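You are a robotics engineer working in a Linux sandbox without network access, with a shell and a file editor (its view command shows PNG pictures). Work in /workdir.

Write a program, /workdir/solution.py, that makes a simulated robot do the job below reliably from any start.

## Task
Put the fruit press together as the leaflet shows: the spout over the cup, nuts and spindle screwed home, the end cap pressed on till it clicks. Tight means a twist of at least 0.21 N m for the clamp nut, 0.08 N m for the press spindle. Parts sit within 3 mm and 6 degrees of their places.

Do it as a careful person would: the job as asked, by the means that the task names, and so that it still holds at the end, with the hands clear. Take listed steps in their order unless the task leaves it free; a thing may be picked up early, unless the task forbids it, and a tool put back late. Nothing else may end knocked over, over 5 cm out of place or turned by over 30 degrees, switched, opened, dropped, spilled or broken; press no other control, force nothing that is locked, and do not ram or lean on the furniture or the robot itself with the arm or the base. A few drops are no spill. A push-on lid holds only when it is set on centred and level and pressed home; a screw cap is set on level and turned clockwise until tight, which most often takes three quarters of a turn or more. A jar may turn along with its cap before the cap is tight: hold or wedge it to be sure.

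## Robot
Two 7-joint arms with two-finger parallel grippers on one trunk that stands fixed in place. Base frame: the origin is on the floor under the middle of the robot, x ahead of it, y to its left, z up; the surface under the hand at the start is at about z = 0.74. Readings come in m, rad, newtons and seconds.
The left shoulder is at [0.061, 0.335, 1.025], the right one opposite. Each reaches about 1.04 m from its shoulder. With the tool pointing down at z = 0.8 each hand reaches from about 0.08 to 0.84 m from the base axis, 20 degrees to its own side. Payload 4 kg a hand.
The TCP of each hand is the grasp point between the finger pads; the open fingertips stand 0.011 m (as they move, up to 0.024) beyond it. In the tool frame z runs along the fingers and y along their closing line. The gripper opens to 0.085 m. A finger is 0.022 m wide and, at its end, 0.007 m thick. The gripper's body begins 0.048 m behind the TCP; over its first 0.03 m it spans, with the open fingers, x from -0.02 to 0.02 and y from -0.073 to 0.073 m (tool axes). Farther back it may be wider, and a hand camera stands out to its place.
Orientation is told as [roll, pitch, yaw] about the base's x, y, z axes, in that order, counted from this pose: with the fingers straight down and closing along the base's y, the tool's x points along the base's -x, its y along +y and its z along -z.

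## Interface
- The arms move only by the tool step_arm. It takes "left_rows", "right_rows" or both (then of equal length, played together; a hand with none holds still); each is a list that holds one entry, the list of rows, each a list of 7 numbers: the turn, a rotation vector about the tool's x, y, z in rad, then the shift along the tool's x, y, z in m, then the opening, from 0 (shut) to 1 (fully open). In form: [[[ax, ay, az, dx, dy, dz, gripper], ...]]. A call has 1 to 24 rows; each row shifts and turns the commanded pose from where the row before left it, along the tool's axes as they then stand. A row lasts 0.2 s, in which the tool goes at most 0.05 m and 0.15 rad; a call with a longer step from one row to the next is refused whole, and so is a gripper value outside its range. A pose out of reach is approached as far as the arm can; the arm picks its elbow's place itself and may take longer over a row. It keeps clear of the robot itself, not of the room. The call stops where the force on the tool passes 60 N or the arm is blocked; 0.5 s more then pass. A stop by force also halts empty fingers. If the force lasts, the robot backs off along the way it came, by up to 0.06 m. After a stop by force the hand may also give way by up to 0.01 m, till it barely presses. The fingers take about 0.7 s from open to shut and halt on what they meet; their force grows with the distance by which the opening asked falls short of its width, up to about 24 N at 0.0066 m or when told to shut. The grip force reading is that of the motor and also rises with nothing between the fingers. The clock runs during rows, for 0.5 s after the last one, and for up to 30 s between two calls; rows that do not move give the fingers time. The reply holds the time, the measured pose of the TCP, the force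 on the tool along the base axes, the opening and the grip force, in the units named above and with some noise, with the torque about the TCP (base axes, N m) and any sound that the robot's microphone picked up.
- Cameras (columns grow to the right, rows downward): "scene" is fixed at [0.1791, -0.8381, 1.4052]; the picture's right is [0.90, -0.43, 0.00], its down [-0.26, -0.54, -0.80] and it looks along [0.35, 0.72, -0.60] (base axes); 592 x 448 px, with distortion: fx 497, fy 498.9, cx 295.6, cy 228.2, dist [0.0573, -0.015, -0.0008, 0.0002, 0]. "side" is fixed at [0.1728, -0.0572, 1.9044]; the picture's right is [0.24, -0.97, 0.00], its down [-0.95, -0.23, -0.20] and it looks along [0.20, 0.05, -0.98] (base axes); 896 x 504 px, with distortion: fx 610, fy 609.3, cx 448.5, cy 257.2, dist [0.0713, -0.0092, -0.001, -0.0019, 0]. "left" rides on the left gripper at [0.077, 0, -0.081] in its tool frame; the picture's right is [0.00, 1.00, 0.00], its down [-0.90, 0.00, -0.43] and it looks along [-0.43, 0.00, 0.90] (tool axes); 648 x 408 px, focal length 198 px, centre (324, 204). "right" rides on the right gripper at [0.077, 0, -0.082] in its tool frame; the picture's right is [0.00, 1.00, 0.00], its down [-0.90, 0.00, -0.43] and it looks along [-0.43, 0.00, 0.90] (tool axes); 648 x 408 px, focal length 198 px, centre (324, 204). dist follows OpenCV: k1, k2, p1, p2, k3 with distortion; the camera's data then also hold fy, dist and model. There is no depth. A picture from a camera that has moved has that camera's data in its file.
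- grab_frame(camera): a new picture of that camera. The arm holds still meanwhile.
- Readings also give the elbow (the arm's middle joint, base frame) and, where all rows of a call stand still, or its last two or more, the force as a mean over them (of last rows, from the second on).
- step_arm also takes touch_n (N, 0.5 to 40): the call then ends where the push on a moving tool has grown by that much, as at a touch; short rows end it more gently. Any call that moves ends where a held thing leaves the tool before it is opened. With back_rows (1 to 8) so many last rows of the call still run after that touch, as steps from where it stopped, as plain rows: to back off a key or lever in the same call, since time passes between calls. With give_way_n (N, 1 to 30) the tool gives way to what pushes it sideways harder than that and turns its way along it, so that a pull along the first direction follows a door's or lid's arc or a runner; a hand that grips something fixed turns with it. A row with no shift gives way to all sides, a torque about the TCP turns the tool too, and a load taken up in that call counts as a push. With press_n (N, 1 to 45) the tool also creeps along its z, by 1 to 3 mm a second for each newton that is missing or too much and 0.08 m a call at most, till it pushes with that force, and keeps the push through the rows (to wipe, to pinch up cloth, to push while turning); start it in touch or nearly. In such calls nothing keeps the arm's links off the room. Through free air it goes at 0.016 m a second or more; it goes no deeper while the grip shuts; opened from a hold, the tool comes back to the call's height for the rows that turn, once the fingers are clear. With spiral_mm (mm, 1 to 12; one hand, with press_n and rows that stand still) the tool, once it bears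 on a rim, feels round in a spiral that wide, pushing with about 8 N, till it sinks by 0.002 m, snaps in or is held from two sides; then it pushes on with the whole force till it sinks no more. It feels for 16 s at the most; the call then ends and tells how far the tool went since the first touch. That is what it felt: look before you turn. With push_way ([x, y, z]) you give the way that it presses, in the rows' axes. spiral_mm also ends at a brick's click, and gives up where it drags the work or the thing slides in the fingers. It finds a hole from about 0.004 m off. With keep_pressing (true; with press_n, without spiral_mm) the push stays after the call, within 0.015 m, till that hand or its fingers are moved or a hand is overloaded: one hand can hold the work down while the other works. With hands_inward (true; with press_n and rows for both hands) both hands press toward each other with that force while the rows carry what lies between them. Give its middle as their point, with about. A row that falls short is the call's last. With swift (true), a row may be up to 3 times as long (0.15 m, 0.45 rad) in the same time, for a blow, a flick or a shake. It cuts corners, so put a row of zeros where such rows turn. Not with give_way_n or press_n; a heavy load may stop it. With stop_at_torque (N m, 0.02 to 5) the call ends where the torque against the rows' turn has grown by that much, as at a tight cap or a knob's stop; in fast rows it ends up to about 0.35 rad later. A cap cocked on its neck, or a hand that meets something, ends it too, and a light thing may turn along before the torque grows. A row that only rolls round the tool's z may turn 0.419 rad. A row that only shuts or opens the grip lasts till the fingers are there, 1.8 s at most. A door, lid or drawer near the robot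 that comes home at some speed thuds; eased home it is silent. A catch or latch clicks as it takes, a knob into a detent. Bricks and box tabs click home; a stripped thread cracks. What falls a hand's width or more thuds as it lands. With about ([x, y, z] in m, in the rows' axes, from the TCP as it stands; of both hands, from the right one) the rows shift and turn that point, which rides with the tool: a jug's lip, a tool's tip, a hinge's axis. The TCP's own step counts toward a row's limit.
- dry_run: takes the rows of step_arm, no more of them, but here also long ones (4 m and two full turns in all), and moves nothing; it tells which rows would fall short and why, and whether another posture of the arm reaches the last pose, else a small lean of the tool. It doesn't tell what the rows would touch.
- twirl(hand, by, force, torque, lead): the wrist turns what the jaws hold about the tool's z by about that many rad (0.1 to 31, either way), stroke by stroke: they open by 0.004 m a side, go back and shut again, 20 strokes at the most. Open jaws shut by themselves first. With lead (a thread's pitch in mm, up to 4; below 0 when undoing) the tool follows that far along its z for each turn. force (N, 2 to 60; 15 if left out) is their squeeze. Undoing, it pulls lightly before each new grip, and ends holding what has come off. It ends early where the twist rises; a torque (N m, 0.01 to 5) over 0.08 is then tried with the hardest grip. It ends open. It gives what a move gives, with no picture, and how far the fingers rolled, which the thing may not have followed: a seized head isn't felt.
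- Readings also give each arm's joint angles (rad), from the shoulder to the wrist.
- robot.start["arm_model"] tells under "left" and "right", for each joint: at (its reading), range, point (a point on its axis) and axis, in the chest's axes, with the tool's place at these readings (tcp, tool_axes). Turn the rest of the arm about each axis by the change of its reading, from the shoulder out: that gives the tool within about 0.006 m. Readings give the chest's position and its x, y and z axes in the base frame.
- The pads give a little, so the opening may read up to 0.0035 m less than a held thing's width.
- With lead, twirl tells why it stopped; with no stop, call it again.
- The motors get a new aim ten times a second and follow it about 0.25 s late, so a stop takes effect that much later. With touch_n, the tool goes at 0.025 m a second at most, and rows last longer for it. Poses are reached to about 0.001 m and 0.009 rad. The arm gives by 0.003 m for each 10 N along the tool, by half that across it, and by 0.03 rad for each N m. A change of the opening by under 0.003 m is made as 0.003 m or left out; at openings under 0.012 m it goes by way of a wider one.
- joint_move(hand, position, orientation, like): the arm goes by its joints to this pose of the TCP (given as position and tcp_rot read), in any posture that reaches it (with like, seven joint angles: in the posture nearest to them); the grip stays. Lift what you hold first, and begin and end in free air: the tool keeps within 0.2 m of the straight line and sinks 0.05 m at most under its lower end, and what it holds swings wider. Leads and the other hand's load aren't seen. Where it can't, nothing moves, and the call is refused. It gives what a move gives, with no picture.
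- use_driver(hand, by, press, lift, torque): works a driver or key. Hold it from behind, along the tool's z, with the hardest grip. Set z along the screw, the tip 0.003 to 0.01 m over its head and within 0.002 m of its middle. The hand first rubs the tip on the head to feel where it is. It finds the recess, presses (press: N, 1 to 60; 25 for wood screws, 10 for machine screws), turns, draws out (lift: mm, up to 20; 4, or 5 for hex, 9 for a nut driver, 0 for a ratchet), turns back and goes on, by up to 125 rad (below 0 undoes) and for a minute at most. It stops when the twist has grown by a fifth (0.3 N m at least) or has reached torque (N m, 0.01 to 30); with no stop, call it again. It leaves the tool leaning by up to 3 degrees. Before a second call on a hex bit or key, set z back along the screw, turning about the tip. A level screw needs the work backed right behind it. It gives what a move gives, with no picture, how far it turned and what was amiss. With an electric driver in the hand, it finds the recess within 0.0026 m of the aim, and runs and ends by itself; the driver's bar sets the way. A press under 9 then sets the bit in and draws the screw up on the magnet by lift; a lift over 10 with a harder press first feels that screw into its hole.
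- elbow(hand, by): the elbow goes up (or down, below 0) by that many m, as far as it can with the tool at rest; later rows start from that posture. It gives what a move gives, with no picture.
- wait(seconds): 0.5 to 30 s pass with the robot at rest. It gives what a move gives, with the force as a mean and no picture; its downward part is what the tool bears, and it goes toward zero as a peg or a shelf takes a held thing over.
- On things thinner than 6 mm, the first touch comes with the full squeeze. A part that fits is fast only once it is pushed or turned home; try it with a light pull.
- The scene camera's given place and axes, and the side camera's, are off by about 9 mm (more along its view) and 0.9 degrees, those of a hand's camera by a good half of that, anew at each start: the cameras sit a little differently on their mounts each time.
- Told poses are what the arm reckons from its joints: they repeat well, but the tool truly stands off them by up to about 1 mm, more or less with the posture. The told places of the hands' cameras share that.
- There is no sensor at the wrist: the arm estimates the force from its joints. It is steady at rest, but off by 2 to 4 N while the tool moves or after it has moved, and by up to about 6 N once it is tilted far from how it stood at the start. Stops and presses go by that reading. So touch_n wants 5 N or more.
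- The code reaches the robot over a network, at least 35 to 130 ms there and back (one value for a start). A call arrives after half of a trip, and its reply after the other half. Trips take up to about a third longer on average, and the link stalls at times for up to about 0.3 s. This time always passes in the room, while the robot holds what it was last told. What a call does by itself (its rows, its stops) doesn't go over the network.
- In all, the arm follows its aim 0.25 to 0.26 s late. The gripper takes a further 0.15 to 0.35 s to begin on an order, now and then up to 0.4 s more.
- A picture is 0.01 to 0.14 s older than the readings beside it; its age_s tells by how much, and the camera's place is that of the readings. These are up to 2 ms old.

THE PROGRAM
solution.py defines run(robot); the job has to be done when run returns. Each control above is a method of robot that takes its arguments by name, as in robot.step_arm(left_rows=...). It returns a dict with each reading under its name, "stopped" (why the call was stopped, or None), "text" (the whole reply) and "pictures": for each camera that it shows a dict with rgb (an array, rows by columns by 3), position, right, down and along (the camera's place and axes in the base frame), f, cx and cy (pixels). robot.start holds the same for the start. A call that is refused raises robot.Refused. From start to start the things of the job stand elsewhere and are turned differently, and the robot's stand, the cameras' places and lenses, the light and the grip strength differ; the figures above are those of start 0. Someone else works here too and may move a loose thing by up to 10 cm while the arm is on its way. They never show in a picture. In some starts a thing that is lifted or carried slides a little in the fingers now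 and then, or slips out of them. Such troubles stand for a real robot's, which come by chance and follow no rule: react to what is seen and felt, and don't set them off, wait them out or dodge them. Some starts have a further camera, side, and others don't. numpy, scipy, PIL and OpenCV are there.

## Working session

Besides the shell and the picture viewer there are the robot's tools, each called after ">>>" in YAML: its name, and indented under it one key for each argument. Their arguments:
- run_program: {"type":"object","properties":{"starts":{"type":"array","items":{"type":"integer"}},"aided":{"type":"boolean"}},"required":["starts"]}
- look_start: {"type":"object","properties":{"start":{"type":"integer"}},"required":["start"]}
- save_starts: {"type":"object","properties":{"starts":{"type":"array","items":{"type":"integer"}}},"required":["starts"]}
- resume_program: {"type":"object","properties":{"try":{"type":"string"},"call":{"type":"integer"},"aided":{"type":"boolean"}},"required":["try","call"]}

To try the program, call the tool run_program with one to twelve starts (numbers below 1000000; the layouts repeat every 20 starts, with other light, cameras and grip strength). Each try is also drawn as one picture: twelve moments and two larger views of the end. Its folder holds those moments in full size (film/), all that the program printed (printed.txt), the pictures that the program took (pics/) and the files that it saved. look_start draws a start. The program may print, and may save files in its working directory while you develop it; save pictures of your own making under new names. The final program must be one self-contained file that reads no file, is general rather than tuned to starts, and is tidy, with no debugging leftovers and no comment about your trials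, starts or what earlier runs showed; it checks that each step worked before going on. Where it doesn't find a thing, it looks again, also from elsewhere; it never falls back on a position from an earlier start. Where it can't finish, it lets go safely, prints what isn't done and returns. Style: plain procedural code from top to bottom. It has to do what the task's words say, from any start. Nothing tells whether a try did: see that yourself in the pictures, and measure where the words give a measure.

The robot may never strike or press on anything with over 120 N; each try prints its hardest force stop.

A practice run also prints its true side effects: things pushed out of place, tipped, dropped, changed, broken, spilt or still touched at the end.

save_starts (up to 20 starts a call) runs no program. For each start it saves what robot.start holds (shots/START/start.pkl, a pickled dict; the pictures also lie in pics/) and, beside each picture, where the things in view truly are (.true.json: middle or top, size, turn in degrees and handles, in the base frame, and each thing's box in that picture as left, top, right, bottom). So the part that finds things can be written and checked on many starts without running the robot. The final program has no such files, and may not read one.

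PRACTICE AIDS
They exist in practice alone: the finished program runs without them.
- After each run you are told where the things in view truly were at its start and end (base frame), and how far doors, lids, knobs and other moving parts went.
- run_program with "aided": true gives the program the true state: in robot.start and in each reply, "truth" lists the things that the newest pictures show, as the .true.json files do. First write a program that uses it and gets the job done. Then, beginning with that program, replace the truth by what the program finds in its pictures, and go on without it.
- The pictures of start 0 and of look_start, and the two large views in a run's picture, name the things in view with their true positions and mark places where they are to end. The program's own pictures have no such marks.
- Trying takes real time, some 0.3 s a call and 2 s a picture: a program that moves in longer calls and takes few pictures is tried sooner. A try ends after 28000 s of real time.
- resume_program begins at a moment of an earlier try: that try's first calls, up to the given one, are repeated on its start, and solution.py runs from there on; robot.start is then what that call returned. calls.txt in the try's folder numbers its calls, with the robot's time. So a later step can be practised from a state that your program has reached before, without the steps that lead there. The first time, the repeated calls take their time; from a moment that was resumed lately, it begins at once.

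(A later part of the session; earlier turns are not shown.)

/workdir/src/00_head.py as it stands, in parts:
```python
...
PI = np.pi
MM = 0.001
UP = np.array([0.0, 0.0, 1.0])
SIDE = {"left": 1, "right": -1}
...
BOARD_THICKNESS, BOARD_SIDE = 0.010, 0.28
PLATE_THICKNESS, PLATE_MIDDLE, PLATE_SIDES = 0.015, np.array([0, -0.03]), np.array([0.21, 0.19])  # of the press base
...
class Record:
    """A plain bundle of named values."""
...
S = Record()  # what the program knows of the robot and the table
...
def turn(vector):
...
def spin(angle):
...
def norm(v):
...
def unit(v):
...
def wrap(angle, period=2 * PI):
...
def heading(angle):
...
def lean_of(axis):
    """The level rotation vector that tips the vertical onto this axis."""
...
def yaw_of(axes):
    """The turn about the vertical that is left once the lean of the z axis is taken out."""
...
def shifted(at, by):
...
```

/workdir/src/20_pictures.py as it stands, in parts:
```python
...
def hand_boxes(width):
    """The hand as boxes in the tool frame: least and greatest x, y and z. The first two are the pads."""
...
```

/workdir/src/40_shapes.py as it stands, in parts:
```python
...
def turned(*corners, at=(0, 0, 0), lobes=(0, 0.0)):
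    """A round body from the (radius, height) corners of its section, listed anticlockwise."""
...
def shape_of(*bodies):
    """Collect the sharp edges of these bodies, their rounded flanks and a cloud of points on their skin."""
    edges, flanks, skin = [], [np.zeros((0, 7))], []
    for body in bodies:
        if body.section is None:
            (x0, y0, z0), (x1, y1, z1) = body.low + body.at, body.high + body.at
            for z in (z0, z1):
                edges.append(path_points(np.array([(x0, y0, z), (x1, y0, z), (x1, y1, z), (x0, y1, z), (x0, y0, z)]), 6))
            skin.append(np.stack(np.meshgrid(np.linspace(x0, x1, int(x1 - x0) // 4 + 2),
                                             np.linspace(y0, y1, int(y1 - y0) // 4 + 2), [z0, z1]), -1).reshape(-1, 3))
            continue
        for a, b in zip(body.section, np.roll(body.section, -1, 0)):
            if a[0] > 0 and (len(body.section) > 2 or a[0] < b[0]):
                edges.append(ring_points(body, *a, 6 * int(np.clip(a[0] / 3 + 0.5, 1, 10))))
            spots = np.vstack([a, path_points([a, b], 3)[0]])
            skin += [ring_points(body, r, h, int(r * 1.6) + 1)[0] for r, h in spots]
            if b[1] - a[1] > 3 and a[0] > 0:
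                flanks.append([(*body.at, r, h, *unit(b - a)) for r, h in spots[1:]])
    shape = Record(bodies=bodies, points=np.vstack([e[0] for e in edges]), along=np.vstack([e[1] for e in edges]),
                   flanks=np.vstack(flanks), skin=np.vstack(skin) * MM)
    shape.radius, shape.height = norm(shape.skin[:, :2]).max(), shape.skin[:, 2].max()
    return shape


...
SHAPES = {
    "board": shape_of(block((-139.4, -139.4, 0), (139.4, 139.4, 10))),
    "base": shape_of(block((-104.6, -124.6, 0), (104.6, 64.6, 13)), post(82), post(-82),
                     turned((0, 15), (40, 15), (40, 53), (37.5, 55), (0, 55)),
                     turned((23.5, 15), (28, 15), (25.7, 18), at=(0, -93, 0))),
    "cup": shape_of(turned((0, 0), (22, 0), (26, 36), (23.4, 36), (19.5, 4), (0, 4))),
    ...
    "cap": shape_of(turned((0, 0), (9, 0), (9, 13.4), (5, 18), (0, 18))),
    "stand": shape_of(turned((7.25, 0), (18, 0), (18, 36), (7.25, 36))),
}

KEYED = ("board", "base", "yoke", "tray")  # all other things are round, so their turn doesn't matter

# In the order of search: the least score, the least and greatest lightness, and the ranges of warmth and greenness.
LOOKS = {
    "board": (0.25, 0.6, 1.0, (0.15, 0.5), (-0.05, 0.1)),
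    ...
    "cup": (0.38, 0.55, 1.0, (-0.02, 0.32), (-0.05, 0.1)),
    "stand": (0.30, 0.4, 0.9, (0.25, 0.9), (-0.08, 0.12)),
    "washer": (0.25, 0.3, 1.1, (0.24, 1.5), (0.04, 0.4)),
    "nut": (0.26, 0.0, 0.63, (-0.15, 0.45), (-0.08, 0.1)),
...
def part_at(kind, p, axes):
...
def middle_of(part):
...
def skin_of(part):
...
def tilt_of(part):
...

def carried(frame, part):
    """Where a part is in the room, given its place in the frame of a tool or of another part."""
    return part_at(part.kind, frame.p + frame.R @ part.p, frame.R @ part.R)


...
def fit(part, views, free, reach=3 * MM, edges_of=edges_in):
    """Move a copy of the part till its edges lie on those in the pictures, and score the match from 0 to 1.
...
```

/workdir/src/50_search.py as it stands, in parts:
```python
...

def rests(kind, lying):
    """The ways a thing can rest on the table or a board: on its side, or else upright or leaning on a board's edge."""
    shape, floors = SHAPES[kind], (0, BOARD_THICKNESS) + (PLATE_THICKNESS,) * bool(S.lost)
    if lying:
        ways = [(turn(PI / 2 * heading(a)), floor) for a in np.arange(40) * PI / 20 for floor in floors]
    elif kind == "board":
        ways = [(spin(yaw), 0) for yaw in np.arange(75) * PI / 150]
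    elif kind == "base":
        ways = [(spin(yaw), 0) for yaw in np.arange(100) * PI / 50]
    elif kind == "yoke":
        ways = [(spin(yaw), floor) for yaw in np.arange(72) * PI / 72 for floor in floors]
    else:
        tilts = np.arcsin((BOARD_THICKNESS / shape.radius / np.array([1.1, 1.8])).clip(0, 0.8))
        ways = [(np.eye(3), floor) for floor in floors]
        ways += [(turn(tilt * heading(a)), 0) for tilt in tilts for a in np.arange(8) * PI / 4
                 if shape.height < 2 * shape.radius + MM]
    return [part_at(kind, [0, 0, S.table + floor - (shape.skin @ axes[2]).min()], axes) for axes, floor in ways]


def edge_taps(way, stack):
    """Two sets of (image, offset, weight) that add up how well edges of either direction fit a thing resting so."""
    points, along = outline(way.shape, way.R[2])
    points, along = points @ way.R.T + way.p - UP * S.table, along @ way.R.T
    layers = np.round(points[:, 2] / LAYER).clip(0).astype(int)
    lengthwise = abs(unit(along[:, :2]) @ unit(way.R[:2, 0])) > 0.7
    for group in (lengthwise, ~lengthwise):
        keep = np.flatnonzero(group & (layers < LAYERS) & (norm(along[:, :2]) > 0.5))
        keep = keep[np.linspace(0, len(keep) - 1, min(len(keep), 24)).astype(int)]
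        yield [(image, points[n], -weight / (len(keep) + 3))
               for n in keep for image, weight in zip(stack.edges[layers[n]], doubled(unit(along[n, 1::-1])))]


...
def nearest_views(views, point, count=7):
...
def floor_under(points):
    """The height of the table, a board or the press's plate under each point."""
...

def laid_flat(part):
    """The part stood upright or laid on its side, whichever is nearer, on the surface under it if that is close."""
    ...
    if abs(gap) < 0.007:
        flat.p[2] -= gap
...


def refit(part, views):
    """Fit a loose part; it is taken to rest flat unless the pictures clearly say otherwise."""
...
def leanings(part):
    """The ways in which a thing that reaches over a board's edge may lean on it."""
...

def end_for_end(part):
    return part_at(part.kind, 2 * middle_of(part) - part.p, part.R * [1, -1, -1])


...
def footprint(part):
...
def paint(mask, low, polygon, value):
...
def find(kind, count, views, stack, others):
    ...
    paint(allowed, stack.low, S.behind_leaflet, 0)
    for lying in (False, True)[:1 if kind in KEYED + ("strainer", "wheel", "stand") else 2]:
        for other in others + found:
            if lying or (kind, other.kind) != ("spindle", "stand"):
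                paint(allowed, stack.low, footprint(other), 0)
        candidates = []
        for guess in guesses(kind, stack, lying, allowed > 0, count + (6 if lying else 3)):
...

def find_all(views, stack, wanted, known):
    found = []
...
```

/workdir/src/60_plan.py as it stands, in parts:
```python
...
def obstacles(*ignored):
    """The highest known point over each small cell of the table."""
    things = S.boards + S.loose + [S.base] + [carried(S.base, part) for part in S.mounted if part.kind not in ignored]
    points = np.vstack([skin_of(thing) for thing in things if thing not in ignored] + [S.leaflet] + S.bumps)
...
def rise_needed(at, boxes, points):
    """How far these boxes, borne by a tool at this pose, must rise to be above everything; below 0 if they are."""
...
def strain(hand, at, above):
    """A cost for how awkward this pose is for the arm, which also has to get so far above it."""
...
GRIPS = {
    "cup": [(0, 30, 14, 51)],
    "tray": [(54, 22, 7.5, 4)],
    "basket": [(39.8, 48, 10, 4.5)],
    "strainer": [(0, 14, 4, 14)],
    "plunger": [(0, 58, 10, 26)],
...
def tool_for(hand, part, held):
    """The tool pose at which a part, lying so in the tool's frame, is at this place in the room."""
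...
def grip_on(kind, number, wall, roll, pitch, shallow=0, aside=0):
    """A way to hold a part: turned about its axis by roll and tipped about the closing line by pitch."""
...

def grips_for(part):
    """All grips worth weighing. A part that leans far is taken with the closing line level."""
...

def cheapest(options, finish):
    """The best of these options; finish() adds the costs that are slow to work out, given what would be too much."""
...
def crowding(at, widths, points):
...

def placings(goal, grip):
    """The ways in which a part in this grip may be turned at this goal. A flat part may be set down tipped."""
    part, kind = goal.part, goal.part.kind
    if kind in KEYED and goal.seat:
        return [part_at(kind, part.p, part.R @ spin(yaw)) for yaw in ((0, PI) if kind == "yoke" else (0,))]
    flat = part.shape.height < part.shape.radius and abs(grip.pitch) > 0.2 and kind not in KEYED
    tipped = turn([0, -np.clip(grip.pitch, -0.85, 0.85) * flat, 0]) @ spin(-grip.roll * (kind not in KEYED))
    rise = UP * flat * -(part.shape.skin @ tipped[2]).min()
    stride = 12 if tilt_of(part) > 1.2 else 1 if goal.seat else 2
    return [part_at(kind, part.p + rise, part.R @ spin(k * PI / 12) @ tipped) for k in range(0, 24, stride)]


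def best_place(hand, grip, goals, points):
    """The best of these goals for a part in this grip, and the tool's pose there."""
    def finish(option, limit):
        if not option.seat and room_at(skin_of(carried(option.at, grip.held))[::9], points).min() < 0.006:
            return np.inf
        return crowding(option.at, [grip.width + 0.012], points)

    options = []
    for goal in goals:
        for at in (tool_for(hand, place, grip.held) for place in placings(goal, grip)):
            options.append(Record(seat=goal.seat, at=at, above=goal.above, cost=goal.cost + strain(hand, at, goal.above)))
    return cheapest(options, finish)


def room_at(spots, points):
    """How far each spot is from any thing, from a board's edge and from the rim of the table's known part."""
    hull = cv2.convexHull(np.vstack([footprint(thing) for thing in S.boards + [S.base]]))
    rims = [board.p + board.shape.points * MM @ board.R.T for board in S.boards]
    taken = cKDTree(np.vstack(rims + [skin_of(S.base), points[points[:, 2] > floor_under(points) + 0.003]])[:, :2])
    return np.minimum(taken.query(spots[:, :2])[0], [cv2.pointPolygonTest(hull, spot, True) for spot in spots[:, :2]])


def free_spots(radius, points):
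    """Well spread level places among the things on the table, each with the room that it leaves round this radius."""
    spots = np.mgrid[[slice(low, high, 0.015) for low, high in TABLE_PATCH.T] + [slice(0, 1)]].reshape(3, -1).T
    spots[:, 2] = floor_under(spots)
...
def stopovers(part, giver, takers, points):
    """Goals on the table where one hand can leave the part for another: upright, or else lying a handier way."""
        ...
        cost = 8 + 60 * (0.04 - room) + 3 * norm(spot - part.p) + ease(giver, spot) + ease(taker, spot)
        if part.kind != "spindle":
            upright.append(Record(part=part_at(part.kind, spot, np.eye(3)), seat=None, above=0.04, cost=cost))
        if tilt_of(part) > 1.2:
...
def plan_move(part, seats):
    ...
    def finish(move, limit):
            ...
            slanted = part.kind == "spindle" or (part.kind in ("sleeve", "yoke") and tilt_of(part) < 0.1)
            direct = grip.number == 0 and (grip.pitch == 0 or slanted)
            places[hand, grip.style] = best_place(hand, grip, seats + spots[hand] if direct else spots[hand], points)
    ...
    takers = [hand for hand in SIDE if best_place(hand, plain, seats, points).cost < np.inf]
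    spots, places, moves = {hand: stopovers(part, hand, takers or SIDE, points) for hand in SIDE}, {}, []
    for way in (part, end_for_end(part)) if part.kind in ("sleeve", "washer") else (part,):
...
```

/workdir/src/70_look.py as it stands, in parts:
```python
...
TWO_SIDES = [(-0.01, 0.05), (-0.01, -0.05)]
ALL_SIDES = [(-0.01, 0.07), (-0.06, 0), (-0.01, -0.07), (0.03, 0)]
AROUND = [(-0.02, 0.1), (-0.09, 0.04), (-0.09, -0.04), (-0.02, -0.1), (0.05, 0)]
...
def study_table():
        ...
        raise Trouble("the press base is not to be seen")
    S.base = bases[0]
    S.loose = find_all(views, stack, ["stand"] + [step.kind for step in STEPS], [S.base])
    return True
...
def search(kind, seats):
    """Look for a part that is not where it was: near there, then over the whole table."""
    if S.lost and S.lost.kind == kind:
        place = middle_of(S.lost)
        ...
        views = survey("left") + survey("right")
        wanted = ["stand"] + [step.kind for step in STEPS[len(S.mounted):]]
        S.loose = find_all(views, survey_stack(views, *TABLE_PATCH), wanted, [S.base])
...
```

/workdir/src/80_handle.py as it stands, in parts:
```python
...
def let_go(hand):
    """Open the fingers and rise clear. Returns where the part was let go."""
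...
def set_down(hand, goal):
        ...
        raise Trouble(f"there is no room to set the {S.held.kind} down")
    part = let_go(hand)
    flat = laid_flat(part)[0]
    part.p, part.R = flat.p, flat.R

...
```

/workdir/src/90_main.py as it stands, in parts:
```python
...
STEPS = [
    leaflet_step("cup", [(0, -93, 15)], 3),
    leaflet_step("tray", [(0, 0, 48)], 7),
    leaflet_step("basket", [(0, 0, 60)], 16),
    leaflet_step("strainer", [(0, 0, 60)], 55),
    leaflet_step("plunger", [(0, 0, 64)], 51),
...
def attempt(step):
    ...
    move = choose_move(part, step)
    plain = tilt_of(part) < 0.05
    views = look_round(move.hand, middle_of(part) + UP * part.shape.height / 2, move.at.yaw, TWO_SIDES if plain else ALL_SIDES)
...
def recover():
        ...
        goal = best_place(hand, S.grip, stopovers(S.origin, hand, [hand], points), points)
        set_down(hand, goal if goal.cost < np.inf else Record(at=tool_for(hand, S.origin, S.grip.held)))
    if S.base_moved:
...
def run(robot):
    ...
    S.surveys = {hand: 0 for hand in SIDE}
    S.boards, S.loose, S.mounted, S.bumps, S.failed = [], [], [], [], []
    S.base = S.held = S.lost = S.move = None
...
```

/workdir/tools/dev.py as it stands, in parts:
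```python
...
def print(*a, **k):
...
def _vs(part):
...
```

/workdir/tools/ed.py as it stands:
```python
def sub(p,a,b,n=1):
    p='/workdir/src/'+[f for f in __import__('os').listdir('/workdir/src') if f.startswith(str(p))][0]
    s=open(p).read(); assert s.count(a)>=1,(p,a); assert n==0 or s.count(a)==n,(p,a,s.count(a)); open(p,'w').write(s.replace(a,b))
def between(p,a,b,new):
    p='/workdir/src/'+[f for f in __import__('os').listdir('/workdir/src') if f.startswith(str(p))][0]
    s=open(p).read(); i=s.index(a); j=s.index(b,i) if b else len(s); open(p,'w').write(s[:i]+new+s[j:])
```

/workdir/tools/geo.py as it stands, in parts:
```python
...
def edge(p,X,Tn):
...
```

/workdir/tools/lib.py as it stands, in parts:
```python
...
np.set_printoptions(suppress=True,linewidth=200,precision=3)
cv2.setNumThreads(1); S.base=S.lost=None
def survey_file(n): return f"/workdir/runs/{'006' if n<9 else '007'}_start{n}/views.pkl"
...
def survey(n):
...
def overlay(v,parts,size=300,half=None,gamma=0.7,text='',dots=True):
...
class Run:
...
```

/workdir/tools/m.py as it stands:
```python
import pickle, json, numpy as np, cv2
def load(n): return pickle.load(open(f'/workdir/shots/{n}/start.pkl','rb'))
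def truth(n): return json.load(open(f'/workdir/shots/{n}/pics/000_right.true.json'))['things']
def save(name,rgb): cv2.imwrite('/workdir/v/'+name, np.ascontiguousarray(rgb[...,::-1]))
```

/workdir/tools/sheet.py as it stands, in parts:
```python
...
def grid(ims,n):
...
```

View /workdir/v/a.png

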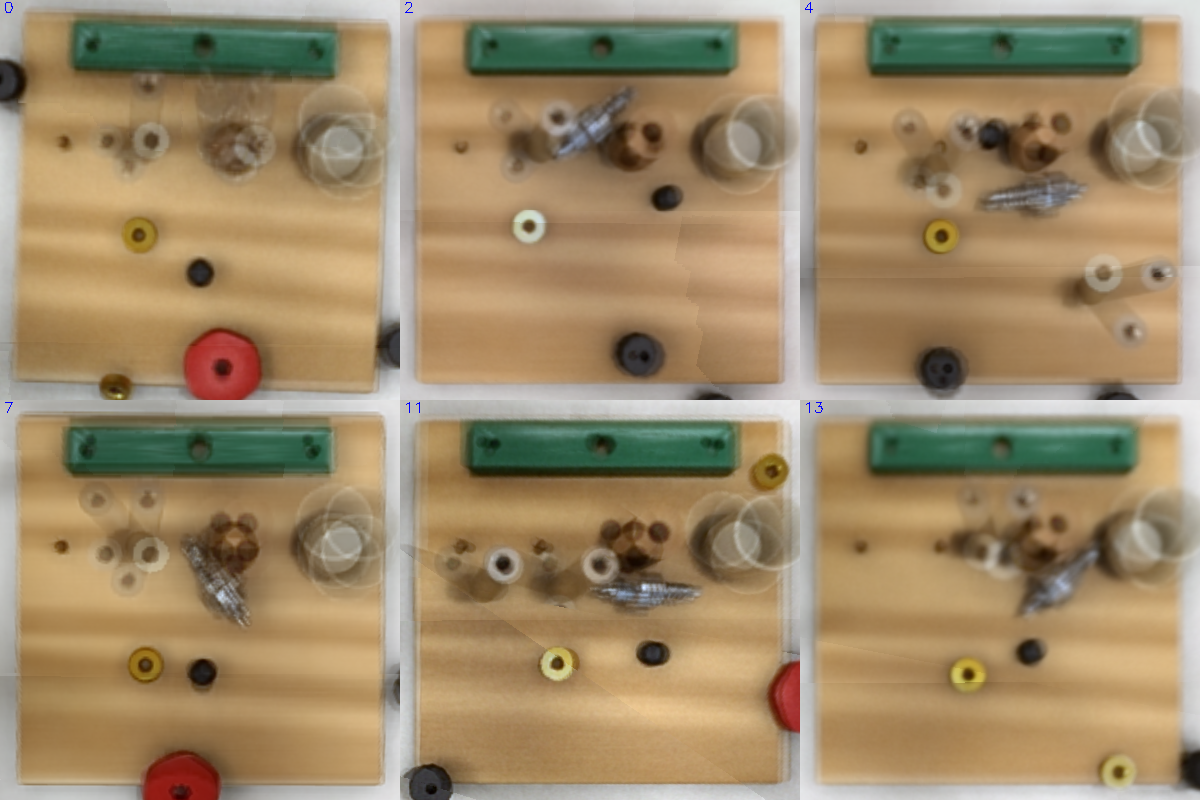

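```bash
cd /workdir && export OMP_NUM_THREADS=1 && cat > /tmp/pg2.py <<'E'
exec(open('/workdir/tools/lib.py').read())
R=Run('020_start22'); R.seat=pickle.load(open('v/true_seat_020_start22.pkl','rb'))
V=[R[i] for i in list(range(116,128))+list(range(137,143))]
b=min(S.boards,key=lambda b:b.p[1]); print(b.p,yaw_of(b.R))
for y in (45,104):
    best=[]
    for r in (2.5,3,3.5):
        for h in (10,12,14,16):
            SHAPES['peg']=shape_of(turned((0,0),(r,0),(r,h),(0,h)))
            p=fit(part_at('peg',b.p+[0.04,y*MM,0.01],np.eye(3)),V,[1,1,0,0,0,0]); best.append((round(p.score,2),r,h,((p.p-b.p)*1e3).round(1)))
    print(sorted(best,key=lambda x:-x[0])[:4])
p=fit(part_at('stand',b.p+[0.04,-0.025,0.01],np.eye(3)),V,[1,1,0,0,0,0]); print(p.score,(p.p-b.p)*1e3)
for n in range(20):
    V=survey(n); F=pickle.load(open(f'v/found{n}.pkl','rb'))[0]; F=[part_at(*f[:3]) for f in F]; s=[]
    for board in F[-2:]:
        for yaw in np.arange(4)*PI/2:
            st=part_at('stand',board.p+board.R@spin(yaw)@[0.04,-0.025,0.01],np.eye(3)); W=nearest_views(V,middle_of(st))
            s.append(round(fit(st,W,[0.1,0.1,0,0,0,0]).score,2))
    print(n,sorted(s)[::-1][:3],end='; ')
E
python /tmp/pg2.py | sed 's/np.float64//g'
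```

```text
[ 0.398 -0.14   0.74 ] 0.0012811150503916947
[((0.36), 3.5, 12, array([38.5, 45.2, 10. ])), ((0.35), 3.5, 10, array([38.4, 45.3, 10. ])), ((0.33), 3.5, 14, array([38.6, 45.1, 10. ])), ((0.29), 3, 12, array([38.4, 45.2, 10. ]))]
[((0.31), 3.5, 10, array([ 38.5, 105.5,  10. ])), ((0.3), 3.5, 12, array([ 38.6, 105.7,  10. ])), ((0.28), 3.5, 14, array([ 38.4, 105.4,  10. ])), ((0.26), 3, 12, array([ 38.6, 105.7,  10. ]))]
0.5714891830092079 [ 38.959 -24.892  10.   ]
0 [(0.45), (0.09), (0.04)]; 1 [(0.46), (0.02), (0.01)]; 2 [(0.52), (0.02), (0.02)]; 3 [(0.56), (0.07), (0.04)]; 4 [(0.58), (0.08), (0.05)]; 5 [(0.56), (0.07), (0.05)]; 6 [(0.57), (0.04), (0.01)]; 7 [(0.51), (0.04), (0.03)]; 8 [(0.42), (0.01), (0.01)]; 9 [(0.54), (0.09), (0.05)]; 10 [(0.48), (0.05), (0.03)]; 11 [(0.47), (0.07), (0.05)]; 12 [(0.54), (0.05), (0.02)]; 13 [(0.48), (0.05), (0.01)]; 14 [(0.55), (0.07), (0.07)]; 15 [(0.47), (0.11), (0.04)]; 16 [(0.42), (0.06), (0.05)]; 17 [(0.57), (0.07), (0.06)]; 18 [(0.54), (0.04), (0.03)]; 19 [(0.46), (0.07), (0.04)]; 
```

```bash
cd /workdir && export OMP_NUM_THREADS=1 && python - <<'E'
exec(open('tools/ed.py').read())
sub(40,'''    "stand": shape_of(turned((7.25, 0), (18, 0), (18, 36), (7.25, 36))),
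''','''    "stand": shape_of(turned((7.25, 0), (18, 0), (18, 36), (7.25, 36))),
    "peg": shape_of(turned((0, 0), (3.5, 0), (3.5, 12), (0, 12))),
''')
sub(40,'''    "stand": (0.30, 0.4, 0.9, (0.25, 0.9), (-0.08, 0.12)),
''','')
sub(40,'''
# In the order of search''','''FIXTURES = [("stand", (39, -25, 10)), ("peg", (39, 45, 10)), ("peg", (39, 105, 10))]  # on the board for the small parts

# In the order of search''')
sub(50,'''def find_all(views''','''def find_fixtures(views):
    """The stand and the pegs. Where the stand shows tells which board has them and how it is turned."""
    def stand_score(fixtures):
        return fit(fixtures[0], nearest_views(views, middle_of(fixtures[0])), [0.1, 0.1, 0, 0, 0, 0]).score

    return max(([part_at(kind, board.p + board.R @ spin(yaw) @ place * MM, np.eye(3)) for kind, place in FIXTURES]
                for board in S.boards for yaw in np.arange(4) * PI / 2), key=stand_score, default=[])


def find_all(views''')
sub(50,'''KEYED + ("strainer", "wheel", "stand")''','''KEYED + ("strainer", "wheel")''')
sub(50,'''        for other in others + found:
            if lying or (kind, other.kind) != ("spindle", "stand"):
                paint(allowed, stack.low, footprint(other), 0)
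''','''        for other in others + found + S.fixtures[:lying or kind != "spindle"]:
            paint(allowed, stack.low, footprint(other), 0)
''')
sub(60,"things = S.boards + S.loose","things = S.boards + S.fixtures + S.loose")
sub(70,'''    S.base = bases[0]
    S.loose = find_all(views, stack, ["stand"] + [step.kind for step in STEPS], [S.base])''','''    S.base, S.fixtures = bases[0], find_fixtures(views)
    S.loose = find_all(views, stack, [step.kind for step in STEPS], [S.base])''')
sub(70,'''wanted = ["stand"] + [step.kind''','''wanted = [step.kind''')
sub(90,"S.boards, S.loose, S.mounted, S.bumps, S.failed = [], [], [], [], []","S.boards, S.fixtures, S.loose, S.mounted, S.bumps, S.failed = [], [], [], [], [], []")
s=open('tools/lib.py').read().replace("S.base=S.lost=None","S.base=S.lost=None; S.fixtures=[]"); open('tools/lib.py','w').write(s)
E
python - <<'E'
exec(open('/workdir/tools/lib.py').read())
R=Run('020_start20'); R.seat=pickle.load(open('v/true_seat_020_start20.pkl','rb'))
V=[R[i] for i in range(98,104)]
t=[t for t in V[0].truth if t['name']=='thick washer']; print(t)
g=min([p for p in S.loose if p.kind=='washer'],key=lambda p:p.p[0])
res=[]
for tilt in (15,25,35,45,55,65):
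  best=None
  for a in np.arange(12)*PI/6:
    ax=turn(np.radians(tilt)*heading(a)); q=part_at('washer',np.array([0.355,-0.221,0.752])-ax[:,2]*0.004,ax); f=fit(q,V[:4],[1,1,0.3,1,1,0])
    if best is None or f.score>best.score: best=f
  res.append(best); print(tilt,_vs(best),best.R[:,2])
b=max(res,key=score_of)
print([_vs(refit(w,V[:4])) for w in leanings(g)], [np.degrees(tilt_of(w)) for w in leanings(g)])
save('a.png',grid([overlay(v,[g],200,dots=d) for d in (0,1) for v in V]+[overlay(v,[b],200) for v in V],6))
E
```

```text
[{'name': 'thick washer', 'centre': [0.355, -0.221, 0.752], 'size': [0.024, 0.024, 0.008], 'yaw': 8.0, 'tilt': 51, 'foot_top_z': [0.739, 0.765]}, {'name': 'thick washer', 'centre': [0.413, 0.051, 0.915], 'size': [0.024, 0.024, 0.008], 'yaw': 112.0, 'tilt': 0, 'foot_top_z': [0.911, 0.919]}]
15 washer@[ 357.74  -220.59   745.575] tilt 19 s0.54 err[ 1.429  0.44  -2.646] T51 [-0.328  0.007  0.945]
25 washer@[ 358.435 -220.566  745.65 ] tilt 25 s0.54 err[ 1.735  0.463 -2.729] T51 [-0.425  0.007  0.905]
35 washer@[ 358.615 -219.819  745.956] tilt 28 s0.52 err[ 1.77   0.752 -2.521] T51 [-0.461 -0.107  0.881]
45 washer@[ 358.652 -220.497  749.35 ] tilt 56 s0.54 err[ 0.352  0.521 -0.389] T51 [-0.825  0.005  0.565]
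55 washer@[ 358.688 -220.467  749.477] tilt 56 s0.53 err[ 0.357  0.538 -0.307] T51 [-0.833  0.001  0.554]
65 washer@[ 358.726 -220.476  749.528] tilt 57 s0.53 err[ 0.37   0.538 -0.296] T51 [-0.839  0.003  0.544]
['washer@[ 356.091 -220.531  746.137] tilt 0 s0.51 err[ 1.091  0.469 -1.863] T51', 'washer@[ 358.924 -220.442  746.209] tilt 30 s0.52 err[ 1.9    0.574 -2.341] T51', 'washer@[ 358.28  -220.549  745.743] tilt 24 s0.55 err[ 1.633  0.475 -2.611] T51'] [np.float64(49.250945617881484), np.float64(36.52960722628751), np.float64(24.624318349840127)]
```

View /workdir/v/a.png

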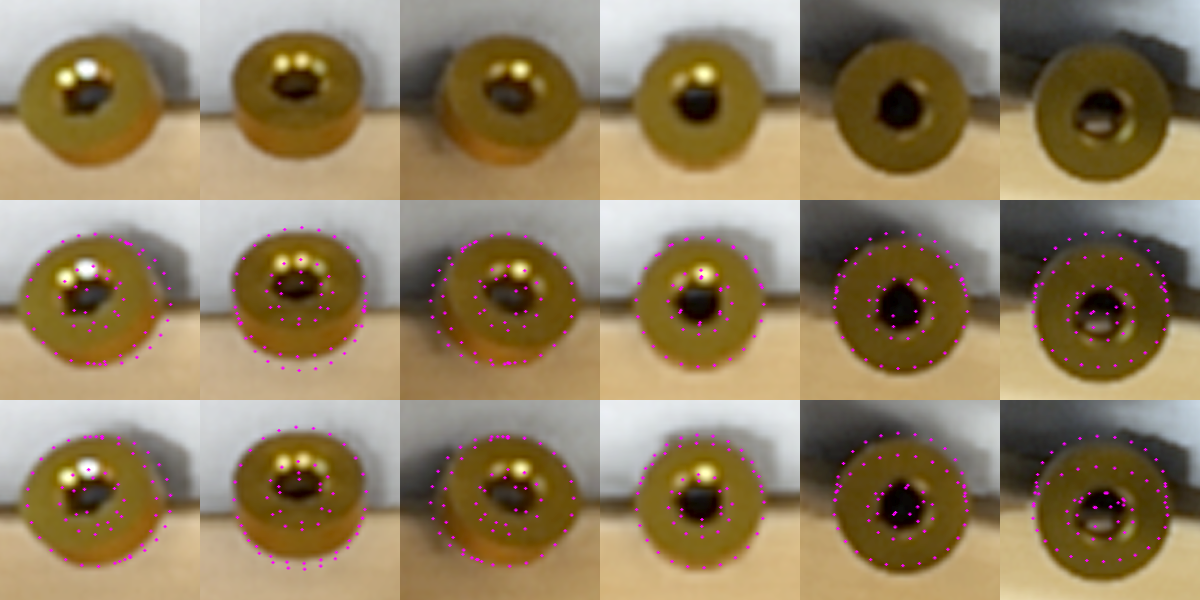

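```bash
cd /workdir && for r in 020_start27 020_start24; do grep -B2 -A6 SLID runs/$r/log.txt | sed 's/  */ /g' | cut -c1-150; done; grep -E "find|plan washer" runs/020_start27/log.txt | sed 's/  */ /g' | cut -c1-150 | tail -22; sed -n '/attempt nut/,/attempt spindle/p' runs/020_start20/log.txt | sed 's/  */ /g' | cut -c1-260 | head -32
```

```text
[424|72] track sleeve@[347. -55.1 740. ] tilt 0 s0.52 err[ 1. -0.1 0. ] T0 last 0.55
[426|73] held sleeve@[345.9 -55.4 739.8] tilt 0 s0.00 err[ 0.9 -0.4 -0.2] T1 off [-0.4 0.1 -0.3] w21.6
[432|74] SLID
[432|74] held sleeve@[529.9 95.2 939.2] tilt 1 s0.00 err[0.7 0.6 0.2] T1 off [-0.1 0.5 10.5] w20.4
[432|74] press base@[522.7 15. 740. ] tilt 0 s0.63 err[0.9 1.1 0.5] T0 dyaw0.3
[434|75] held sleeve@[531. 96.8 949.5] tilt 0 s0.00 err[ 1. -0.2 0.5] T0 off [-0.1 0.5 10.5] w20.4
[434|75] press base@[523. 14.9 740. ] tilt 0 s0.62 err[1.2 1.1 0.5] T0 dyaw0.3
[446|75] feel left 4.5 xy [0.2 0.5] F [1.9, -4.4, 0.8] stop
[455|77] press base@[522.7 14.8 740. ] tilt 0 s0.65 err[0.9 0.9 0.5] T0 dyaw0.4
[1389|181] track cap@[ 495.6 -182.9 750. ] tilt 0 s0.50 err[-0.4 -0.9 0. ] T0 last 0.33
[1391|182] held cap@[ 494. -182.7 750.1] tilt 0 s0.00 err[-0.9 -0.7 0.1] T0 off [-0.3 -0.3 0.1] w17.7
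[1398|183] SLID
[1398|183] held cap@[452.1 67.9 963.8] tilt 1 s0.00 err[-1. -1.2 -0.2] T0 off [-0.2 -0.2 -0. ] w17.7
[1398|183] press base@[452.1 67.8 740. ] tilt 0 s0.52 err[-0.1 -0.8 0.5] T0 dyaw-0.2
[1405|183] feel left 5.9 xy [-0.2 -0.2] F [-1.1, 1.1, -0.1] stop
[1417|183] feel left 5.9 xy [-0.1 -0.4] F [-2.1, 0.3, 0.9] stop
[1419|183] step_arm {'press_n': 20} [452.2 67.4 981.9] F [-4.0, -2.5, 20.4] Tz 0.06 w 0.0 ['heard: snap']
[1428|185] press base@[452.5 67.9 740. ] tilt 0 s0.58 err[ 0.3 -0.7 0.5] T0 dyaw-0.0
[610|105] plan washer@[347. 46.3 740. ] tilt 0 s0.69 err[1. 0.3 0. ] T0 left seat c0.0 lean0/0 yaw165/144 st0,0,0,0 o21
[671|116] find washer ['washer@[ 528. -110. 740.] tilt 0 s0.71 err[0. 1. 0.] T180']
[687|121] find washer ['washer@[ 528.1 -110. 740. ] tilt 0 s0.73 err[0.1 1. 0. ] T180']
[703|126] find washer ['washer@[ 528. -109.9 740. ] tilt 0 s0.73 err[0. 1.1 0. ] T180']
[720|131] find washer ['washer@[ 527.9 -110. 740. ] tilt 0 s0.73 err[-0.1 1. 0. ] T180']
[735|136] find washer ['washer@[ 528. -110. 740.] tilt 0 s0.73 err[-0. 1. 0.] T180']
[752|141] find washer ['washer@[ 528. -109.9 740. ] tilt 0 s0.73 err[0. 1.1 0. ] T180']
[767|146] find washer ['washer@[ 528. -110. 740.] tilt 0 s0.72 err[-0. 1. 0.] T180']
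[784|151] find washer ['washer@[ 528. -110.1 740. ] tilt 0 s0.73 err[-0. 0.9 0. ] T180']
[800|156] find washer ['washer@[ 528. -109.9 740. ] tilt 0 s0.73 err[-0. 1.1 0. ] T180']
[816|161] find washer ['washer@[ 527.9 -109.9 740. ] tilt 0 s0.73 err[-0.1 1.1 0. ] T180']
[832|166] find washer ['washer@[ 528. -110. 740.] tilt 0 s0.73 err[-0. 1. 0.] T180']
[848|171] find washer ['washer@[ 527.9 -110.2 740. ] tilt 0 s0.72 err[-0.1 0.8 0. ] T180']
[864|176] find washer ['washer@[ 527.9 -110.1 740. ] tilt 0 s0.73 err[-0.1 0.9 0. ] T180']
[881|181] find washer []
[881|181] find washer []
[983|203] find wheel ['wheel@[ 308.1 -276.4 749.9] tilt 21 s0.66 err[-0. -0.3 -0.5] T20']
[983|203] find stand ['stand@[ 488.1 -315. 750. ] tilt 0 s0.49']
[983|203] find washer []
[983|203] find nut ['nut@[292. 25.1 740. ] tilt 0 s0.65 err[0. 0.1 0.5] T0', 'nut@[ 381.8 -457.6 740. ] tilt 0 s0.63 err[-0.2 -0.6 0.5] T0']
[983|203] find cap ['cap@[ 392.4 -292.5 750. ] tilt 0 s0.52 err[-0.6 -0.5 0. ] T0']
[983|203] find spindle ['spindle@[ 491.2 -282.4 764. ] tilt 90 s0.22 err[ 0.6 -0.6 -0. ] T90']
[659|115] == attempt nut t=659.10 real 948
[669|115] plan nut@[ 387.5 -440.6 740. ] tilt 0 s0.57 err[1.5 0.4 0.5] T0 right seat c0.8 lean0/0 yaw-270/-135 st0,0,0,0 o21
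[679|117] track nut@[ 387.2 -442.4 740. ] tilt 0 s0.57 err[ 1.2 -1.4 0.5] T0 last 0.52
[679|117] plan nut@[ 387.2 -442.4 740. ] tilt 0 s0.57 err[ 1.2 -1.4 0.5] T0 right seat c0.5 lean0/0 yaw-270/-135 st0,0,0,0 o21
[682|118] track nut@[ 387.2 -442.4 740. ] tilt 0 s0.57 err[ 1.2 -1.4 0.5] T0 last 0.48
[685|118] feel left -0.3 xy [-0. 0.2] F [0.0, -0.8, 0.0] 
[686|119] track nut@[ 387.1 -442.1 740. ] tilt 0 s0.57 err[ 1.1 -1.1 0.5] T0 last 0.45
[688|120] held nut@[ 387.2 -441.7 740.1] tilt 0 s0.00 err[ 0.2 -0.7 -0.4] T0 off [-0.5 0.1 0. ] w32.0
[697|121] held nut@[412.1 51.1 949.4] tilt 0 s0.00 err[ 1.1 0.1 -0.1] T0 off [-0.5 0.1 0. ] w32.0
[697|121] press base@[495.5 51.9 740. ] tilt 0 s0.60 err[1.5 0.9 0.5] T0 dyaw-0.0
[703|121] feel left 18.1 xy [-0. 0.1] F [-0.3, -0.4, -1.7] stop
[713|121] step_arm {'press_n': 8, 'spiral_mm': 4} [413.3 51.9 954.9] F [-0.3, -1.7, -2.5] Tz 0.32 w 0.032 ['the right tool went since the first touch: [-0.0002, 0.0, -0.0004]', 'stopped in row 3 (right hand): it sank and bears again, or is held from two sides;
[716|121] feel left 11.2 xy [ 0. -0.1] F [-0.9, -1.6, -2.6] stop
[720|121] ## nut: in place
[720|121] == attempt nut t=720.40 real 1051
[720|121] plan nut@[ 587.5 -134.6 740. ] tilt 0 s0.55 err[ 1.5 2.4 -1.5] T12 right seat c4.0 lean0/0 yaw-166/-150 st0,0,6,0 o21
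[730|123] track nut@[ 588.2 -137.8 740.9] tilt 10 s0.55 err[ 1.6 0.7 -0.8] T12 last 0.49
[742|123] plan nut@[ 588.2 -137.8 740.9] tilt 10 s0.55 err[ 1.6 0.7 -0.8] T12 left seat c1.4 lean10/0 yaw201/180 st0,0,2,0 o21
[753|124] track nut@[ 586.4 -139.2 739.8] tilt 13 s0.55 err[ 0.1 -0. -2. ] T12 last 0.51
[756|124] feel left 0.2 xy [-0.5 0.1] F [-0.3, -1.4, 0.1] 
[757|125] track nut@[ 586.1 -139.7 739.6] tilt 15 s0.55 err[-0.1 -0.3 -2.2] T12 last 0.45
[759|126] held nut@[ 586.7 -138.8 740. ] tilt 13 s0.00 err[ 0.3 0.3 -1.7] T12 off [0.3 0. 0.5] w32.0
[765|127] held nut@[576.9 52.1 950.8] tilt 0 s0.00 err[-0. 0.1 -1.7] T3 off [0.3 0. 0.5] w32.0
[765|127] press base@[494. 50.8 740. ] tilt 0 s0.58 err[-0. -0.2 0.5] T0 dyaw-0.0
[773|127] feel left 9.5 xy [-0.2 -0.1] F [-1.1, -1.7, -2.0] stop
[777|127] ## nut: in place
[777|127] == attempt spindle t=777.20 real 1122
```

```bash
cd /workdir && cp -r src src_020 && python - <<'E'
exec(open('tools/ed.py').read())
sub(40,'''FIXTURES = [''','''# The tilts, in degrees, at which a round thing may come to rest after a fall.
TUMBLES = {"cup": (96, 180), "basket": (90,), "plunger": (112,), "sleeve": (90,), "washer": (90,),
           "nut": (43, 90, 180), "spindle": (75, 90), "cap": (90, 180)}

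FIXTURES = [''')
sub(40,'''    shape.radius, shape.height = norm(shape.skin[:, :2]).max(), shape.skin[:, 2].max()
''','''    shape.radius, shape.height = norm(shape.skin[:, :2]).max(), shape.skin[:, 2].max()
    shape.topples_at = np.arctan2(norm(shape.skin[shape.skin[:, 2] < MM, :2]).max(), shape.skin[:, 2].mean())
''')
sub(40,'''def carried(frame''','''def on_side(part):
    return abs(tilt_of(part) - PI / 2) < 0.5


def carried(frame''')
between(50,"def rests(kind","def edge_taps",'''def astray(kind):
    """Whether a thing of this kind has been dropped, moved or set down, so that it may lie anyhow."""
    return bool(S.lost) and S.lost.kind == kind


def tumbles(kind, count):
    """The axes of a thing in each way that it may rest after a fall, pointing in so many directions."""
    return [turn(np.radians(tilt) * heading(2 * PI * k / count))
            for tilt in TUMBLES.get(kind, ()) for k in range(count if tilt < 180 else 1)]


def rests(kind, lying):
    """The ways a thing can rest on the table or a board: on its side, or else upright or leaning on a board's edge."""
    shape, floors = SHAPES[kind], (0, BOARD_THICKNESS) + (PLATE_THICKNESS,) * astray(kind)
    if lying:
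        ways = [(turn(PI / 2 * heading(a)), floor) for a in np.arange(40) * PI / 20 for floor in floors]
    elif kind == "board":
        ways = [(spin(yaw), 0) for yaw in np.arange(75) * PI / 150]
    elif kind == "base":
        ways = [(spin(yaw), 0) for yaw in np.arange(100) * PI / 50]
    elif kind == "yoke":
        ways = [(spin(yaw), floor) for yaw in np.arange(72) * PI / 72 for floor in floors]
    else:
        tilts = np.arcsin((BOARD_THICKNESS / shape.radius / np.array([1.1, 1.8])).clip(0, 0.8))
        ways = [(axes, floor) for axes in [np.eye(3)] + tumbles(kind, 16) * astray(kind) for floor in floors]
        ways += [(turn(tilt * heading(a)), 0) for tilt in tilts for a in np.arange(8) * PI / 4
                 if shape.height < 2 * shape.radius + MM]
    return [part_at(kind, [0, 0, S.table + floor - (shape.skin @ axes[2]).min()], axes) for axes, floor in ways]


''')
between(50,"def laid_flat(part)","def end_for_end",'''def turned_to(part, axes):
    """The part with these axes, its middle where it was."""
    return part_at(part.kind, middle_of(part) - axes[:, 2] * part.shape.height / 2, axes)


def grounded(part):
    """The part moved up or down till it just touches the table, a board or the plate."""
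    skin = skin_of(part)
    return part_at(part.kind, part.p + UP * (floor_under(skin) - skin[:, 2]).max(), part.R)


def laid_flat(part, tilts=None):
    """The part at the nearest tilt at which it can rest, on the surface under it if that is close, and whether it is."""
    tilt = min(tilts or np.radians([0, *TUMBLES.get(part.kind, ())]), key=lambda tilt: abs(tilt - tilt_of(part)))
    flat = turned_to(part, turn(tilt * unit(lean_of(part.R[:, 2]))) @ spin(yaw_of(part.R)))
    floor = S.table if part.kind in ("board", "base") else floor_under(middle_of(part)[None])[0]
    gap = skin_of(flat)[:, 2].min() - floor - MM * (part.kind == "spindle" and tilt == 0)
    if abs(gap) < 0.007:
        flat.p[2] -= gap
    return flat, abs(gap) < 0.007


def checked(part):
    """The part with its score cut for each millimetre, from the second on, that it would reach into a board or the table."""
    skin = skin_of(part)
    for depth in np.array([1.5, 2.5, 3.5]) * MM * (part.kind not in ("board", "base")):
        if depth and np.any(floor_under(skin[:, None] + depth * heading(np.arange(4) * PI / 2)).min(1) > skin[:, 2] + depth):
            part.score *= 0.93
    return part


def refit(part, views):
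    """Fit a loose part; it is taken to rest flat unless the pictures clearly say otherwise."""
    turns = part.kind in KEYED or np.sin(tilt_of(part)) > 0.6
    loose = fit(part, views, [1, 1, 0.3, *[0.2 if on_side(part) else 1] * 2, turns])
    flat, resting = laid_flat(loose)
    flat = fit(flat, views, [1, 1, 0 if resting else 0.3, 0, 0, turns])
    return flat if checked(flat).score > 0.9 * checked(loose).score else loose


def leanings(part):
    """The ways in which a thing that reaches over a board's edge may lean on it."""
    skin = skin_of(part)
    over = floor_under(skin) > S.table
    if part.kind in ("board", "base") or not 0 < over.mean() < 0.8:
        return []
    hinge = unit(np.cross(UP, skin[~over].mean(0) - skin[over].mean(0)))
    tilts = np.arcsin((BOARD_THICKNESS / part.shape.radius / np.array([1.1, 1.4, 2])).clip(0, 0.8))
    return [grounded(turned_to(part, turn(tilt * hinge) @ spin(yaw_of(part.R)))) for tilt in tilts]


def settle(guess, views):
    """Fit a part from a rough guess, which doesn't tell which way a spout points or which end is which."""
    if guess.kind == "tray":
        tray = fit(guess, views, [1, 1, 0.3, 1, 1, 0])
        guess = max((fit(part_at("tray", tray.p, tray.R @ spin(yaw)), views[:4], [0, 0, 0, 0, 0, 0.3], edges_of=spout_in)
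                     for yaw in np.arange(30) * PI / 15), key=score_of)
    part = refit(guess, views)
    ways = [end_for_end(guess)] if on_side(guess) else leanings(part)
    if astray(part.kind) and part.kind in TUMBLES and skin_of(part)[:, 2].min() < S.table + 0.03:
        tried = [fit(grounded(turned_to(part, axes)), views[:4], [1, 1, 0.1, 0, 0, 1])
                 for axes in [np.eye(3)] + tumbles(part.kind, 10)]
        ways += sorted(tried, key=score_of)[-4:]
    return max([part] + [refit(way, views) for way in ways], key=score_of)


''')
sub(50,'''for lying in (False, True)[:1 if kind in KEYED + ("strainer", "wheel") else 2]:''','''for lying in (False, True)[:1 + (kind in TUMBLES)]:''')

between(60,"def grips_for(part)","def cheapest",'''def grips_for(part, cramped):
    """All grips worth weighing; in a cramped place also slanting ones. A part that leans far is taken with the closing line level."""
    kind, hinge, tilt = part.kind, lean_of(part.R[:, 2]) @ part.R, tilt_of(part)
    first = 0 if kind in KEYED else np.arctan2(hinge[1], hinge[0]) - PI / 2
    stride = 12 if kind == "yoke" or np.sin(tilt) > 0.43 else 2 if cramped or tilt > 2 else 1
    for number, (radius, _, depth, _) in enumerate(GRIPS[kind][:None if on_side(part) else 1]):
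        for wall, roll in itertools.product((1, -1) if radius else (1,), first + np.arange(0, 24, stride) * PI / 12):
            if kind == "tray" and (wall * np.cos(roll) < -0.75 or abs(wrap(roll, PI / 3)) > 0.01):
                continue  # the spout, or one of the lugs inside the wall, is there
            if cramped or tilt > 2 or (tilt > 0.3 and abs(np.sin(roll - first)) < 0.01):
                ways = itertools.product(np.arange(-11, 12) * PI / 12, (0, 2, 4, 6), (0, -4, 4, -7, 7))
            elif kind == "yoke":
                ways = itertools.product((0, -0.3, 0.3), (0, 4), (0, -25, 25))
            else:
                ways = [(0, 0, 0), (0, 2, 0), (0, 6, 0)] + [(pitch, shallow, 0) for pitch in (-0.3, 0.3) for shallow in (0, 3)]
            across = part.R[2] @ heading(roll)
            for pitch, shallow, aside in ways:
                if shallow < depth + 1.5 * abs(np.sin(pitch)) and across * np.sin(pitch) + part.R[2, 2] * np.cos(pitch) > 0.6:
                    yield grip_on(kind, number, wall, roll, pitch, shallow * MM, aside * MM)


''')
between(60,"def placings(goal","def room_at",'''def placings(goal, grip):
    """The ways in which a part in this grip may be turned at this goal, and by how much it is tipped in each.

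    On the table a part may be let go tipped, if it falls back on its foot from there."""
    part, kind = goal.part, goal.part.kind
    if kind in KEYED and goal.seat:
        return [(part_at(kind, part.p, part.R @ spin(yaw)), 0) for yaw in ((0, PI) if kind == "yoke" else (0,))]
    most = 0 if goal.seat or kind in KEYED or on_side(part) else 0.62 * part.shape.topples_at
    stride, ways = 12 if on_side(part) else 1 if goal.seat else 2, []
    for tip in {0, np.clip(grip.pitch, -most, most)}:
        tipped = turn([0, -tip, 0]) @ spin(-grip.roll * (kind not in KEYED))
        foot = part.p - UP * (part.shape.skin @ tipped[2]).min()
        ways += [(part_at(kind, foot, part.R @ spin(k * PI / 12) @ tipped), abs(tip)) for k in range(0, 24, stride)]
    return ways


def best_place(hand, grip, goals, points):
    """The best of these goals for a part in this grip, and the tool's pose there."""
    def finish(option, limit):
        drop = 0
        if not option.seat:
            drop = max(0, rise_needed(option.at, hand_boxes(grip.width), points[:0]) + 0.0005)
            option.at = shifted(option.at, UP * drop)
            if drop > 0.006 or room_at(skin_of(carried(option.at, grip.held))[::9], points).min() < 0.006:
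                return np.inf
        return 600 * drop + crowding(option.at, [grip.width + 0.012], points)

    options = []
    for goal in goals:
        for place, tip in placings(goal, grip):
            at = tool_for(hand, place, grip.held)
            options.append(Record(seat=goal.seat, part=goal.part, at=at, above=goal.above,
                                  cost=goal.cost + 1.5 * tip + strain(hand, at, goal.above)))
    return cheapest(options, finish)


''')
sub(60,'''        if part.kind != "spindle":
            upright''','''        if part.kind != "spindle" and tilt_of(part) < 2.3:
            upright''')
sub(60,'''            direct = grip.number == 0 and (grip.pitch == 0 or slanted)''','''            direct = grip.number == 0 and (grip.pitch == 0 or slanted and tilt_of(part) < 2)''')
between(60,"    spots, places, moves = {hand",None,'''    spots, places = {hand: stopovers(part, hand, takers or SIDE, points) for hand in SIDE}, {}
    ways = [way for way in (part, end_for_end(part)) if tilt_of(way) < 2] if part.kind in ("sleeve", "washer") else [part]
    for cramped in (False, True):
        moves = [Record(hand=hand, part=way, grip=grip, at=tool_for(hand, way, grip.held))
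                 for way in ways for grip in grips_for(way, cramped) for hand in SIDE]
        for move in moves:
            move.cost = move.grip.cost + strain(move.hand, move.at, 0.06)
        best = cheapest(moves, finish)
        if best.cost < np.inf:
            break
    return best
''')
sub(60,''' and (grip.pitch == 0 or slanted and tilt_of(part) < 2)''',''' and (grip.pitch == 0 or slanted)''')
sub(70,"ALL_SIDES = [(-0.01, 0.07), (-0.06, 0), (-0.01, -0.07), (0.03, 0)]","ALL_SIDES = [(-0.01, 0.07), (-0.1, 0), (-0.01, -0.07), (0.03, 0)]")
sub(70,"    if S.lost and S.lost.kind == kind:","    if astray(kind):")
sub(80,'''    part = let_go(hand)
    flat = laid_flat(part)[0]
    part.p''','''    S.lost = part = let_go(hand)
    flat = laid_flat(part, [tilt_of(goal.part)])[0]
    part.p''')
sub(90,"Record(at=tool_for(hand, S.origin, S.grip.held))","Record(part=S.origin, at=tool_for(hand, S.origin, S.grip.held))")
sub(90,"plain = tilt_of(part) < 0.05","plain = tilt_of(part) < 0.05 and not astray(part.kind)")
E
export OMP_NUM_THREADS=1 OPENBLAS_NUM_THREADS=1; cat /tmp/s.py; python - <<'E'
exec(open('/workdir/tools/lib.py').read())
print({k:round(np.degrees(s.topples_at)) for k,s in SHAPES.items()})
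E
```

```text
exec(open('/workdir/tools/lib.py').read())
ALL=list(LOOKS)[1:]+['washer','nut','sleeve']
for n in map(int,sys.argv[1:]):
    t0=time.time(); V=survey(n); T=true_parts(n); low=np.array([0.12,-0.72]); st=survey_stack(V,low,[0.84,0.76])
    map_table(st); map_leaflet(S.cloud); S.boards=[]; S.boards=find('board',2,V,st,[]); F=find_all(V,st,ALL,[]); s=f'{n} {time.time()-t0:.0f}s B{[round(b.score,2) for b in S.boards]}:'; worst=0
    for p in T:
        c=[q for q in F if q.kind==p.kind]; q=min(c,key=lambda q:norm(middle_of(q)-p.mid)) if c else None
        if q is None: s+=f' {p.kind}/{p.tilt} NONE;'; continue
        d=norm(middle_of(q)-p.mid)*1e3; dt=np.degrees(tilt_of(q))-p.tilt; dy=np.degrees(wrap(yaw_of(q.R)-yaw_of(p.R),PI if p.kind=='yoke' else 2*PI)) if p.kind in('base','yoke','tray') else 0
        if d>2.5 or abs(dt)>3 or abs(dy)>2.5: s+=f' {p.kind}/{p.tilt} d{d:.1f} t{dt:.0f} y{dy:.0f} s{q.score:.2f};'
    if not any(q.kind=='stand' for q in F): s+=' no stand'
    print(s,flush=True)
    im=np.ascontiguousarray((st.tones[4]**2*200).clip(0,255).astype(np.uint8))
    P=lambda poly,c:cv2.polylines(im,[np.round((poly-low)/CELL)[:,::-1].astype(np.int32)],True,c,2)
    P(S.table_top,(0,0,255)); P(S.behind_leaflet,(255,0,0)); [P(footprint(b),(255,255,0)) for b in S.boards]; [P(footprint(q),(255,0,255)) for q in F]
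    cv2.putText(im,str(n),(5,40),0,1.5,(0,255,0),3); save(f'map{n}.png',im)
    pickle.dump(([(q.kind,q.p,q.R,q.score) for q in F+S.boards],S.table_top,S.leaflet,S.behind_leaflet,[st.odd[0].astype(np.float16),st.odd[4].astype(np.float16)]),open(f'v/found{n}.pkl','wb'))
{'board': 89, 'base': 80, 'cup': 53, 'tray': 75, 'basket': 57, 'strainer': 85, 'plunger': 65, 'sleeve': 20, 'yoke': 85, 'washer': 72, 'nut': 42, 'spindle': 7, 'wheel': 78, 'cap': 46, 'stand': 45, 'peg': 30}
```

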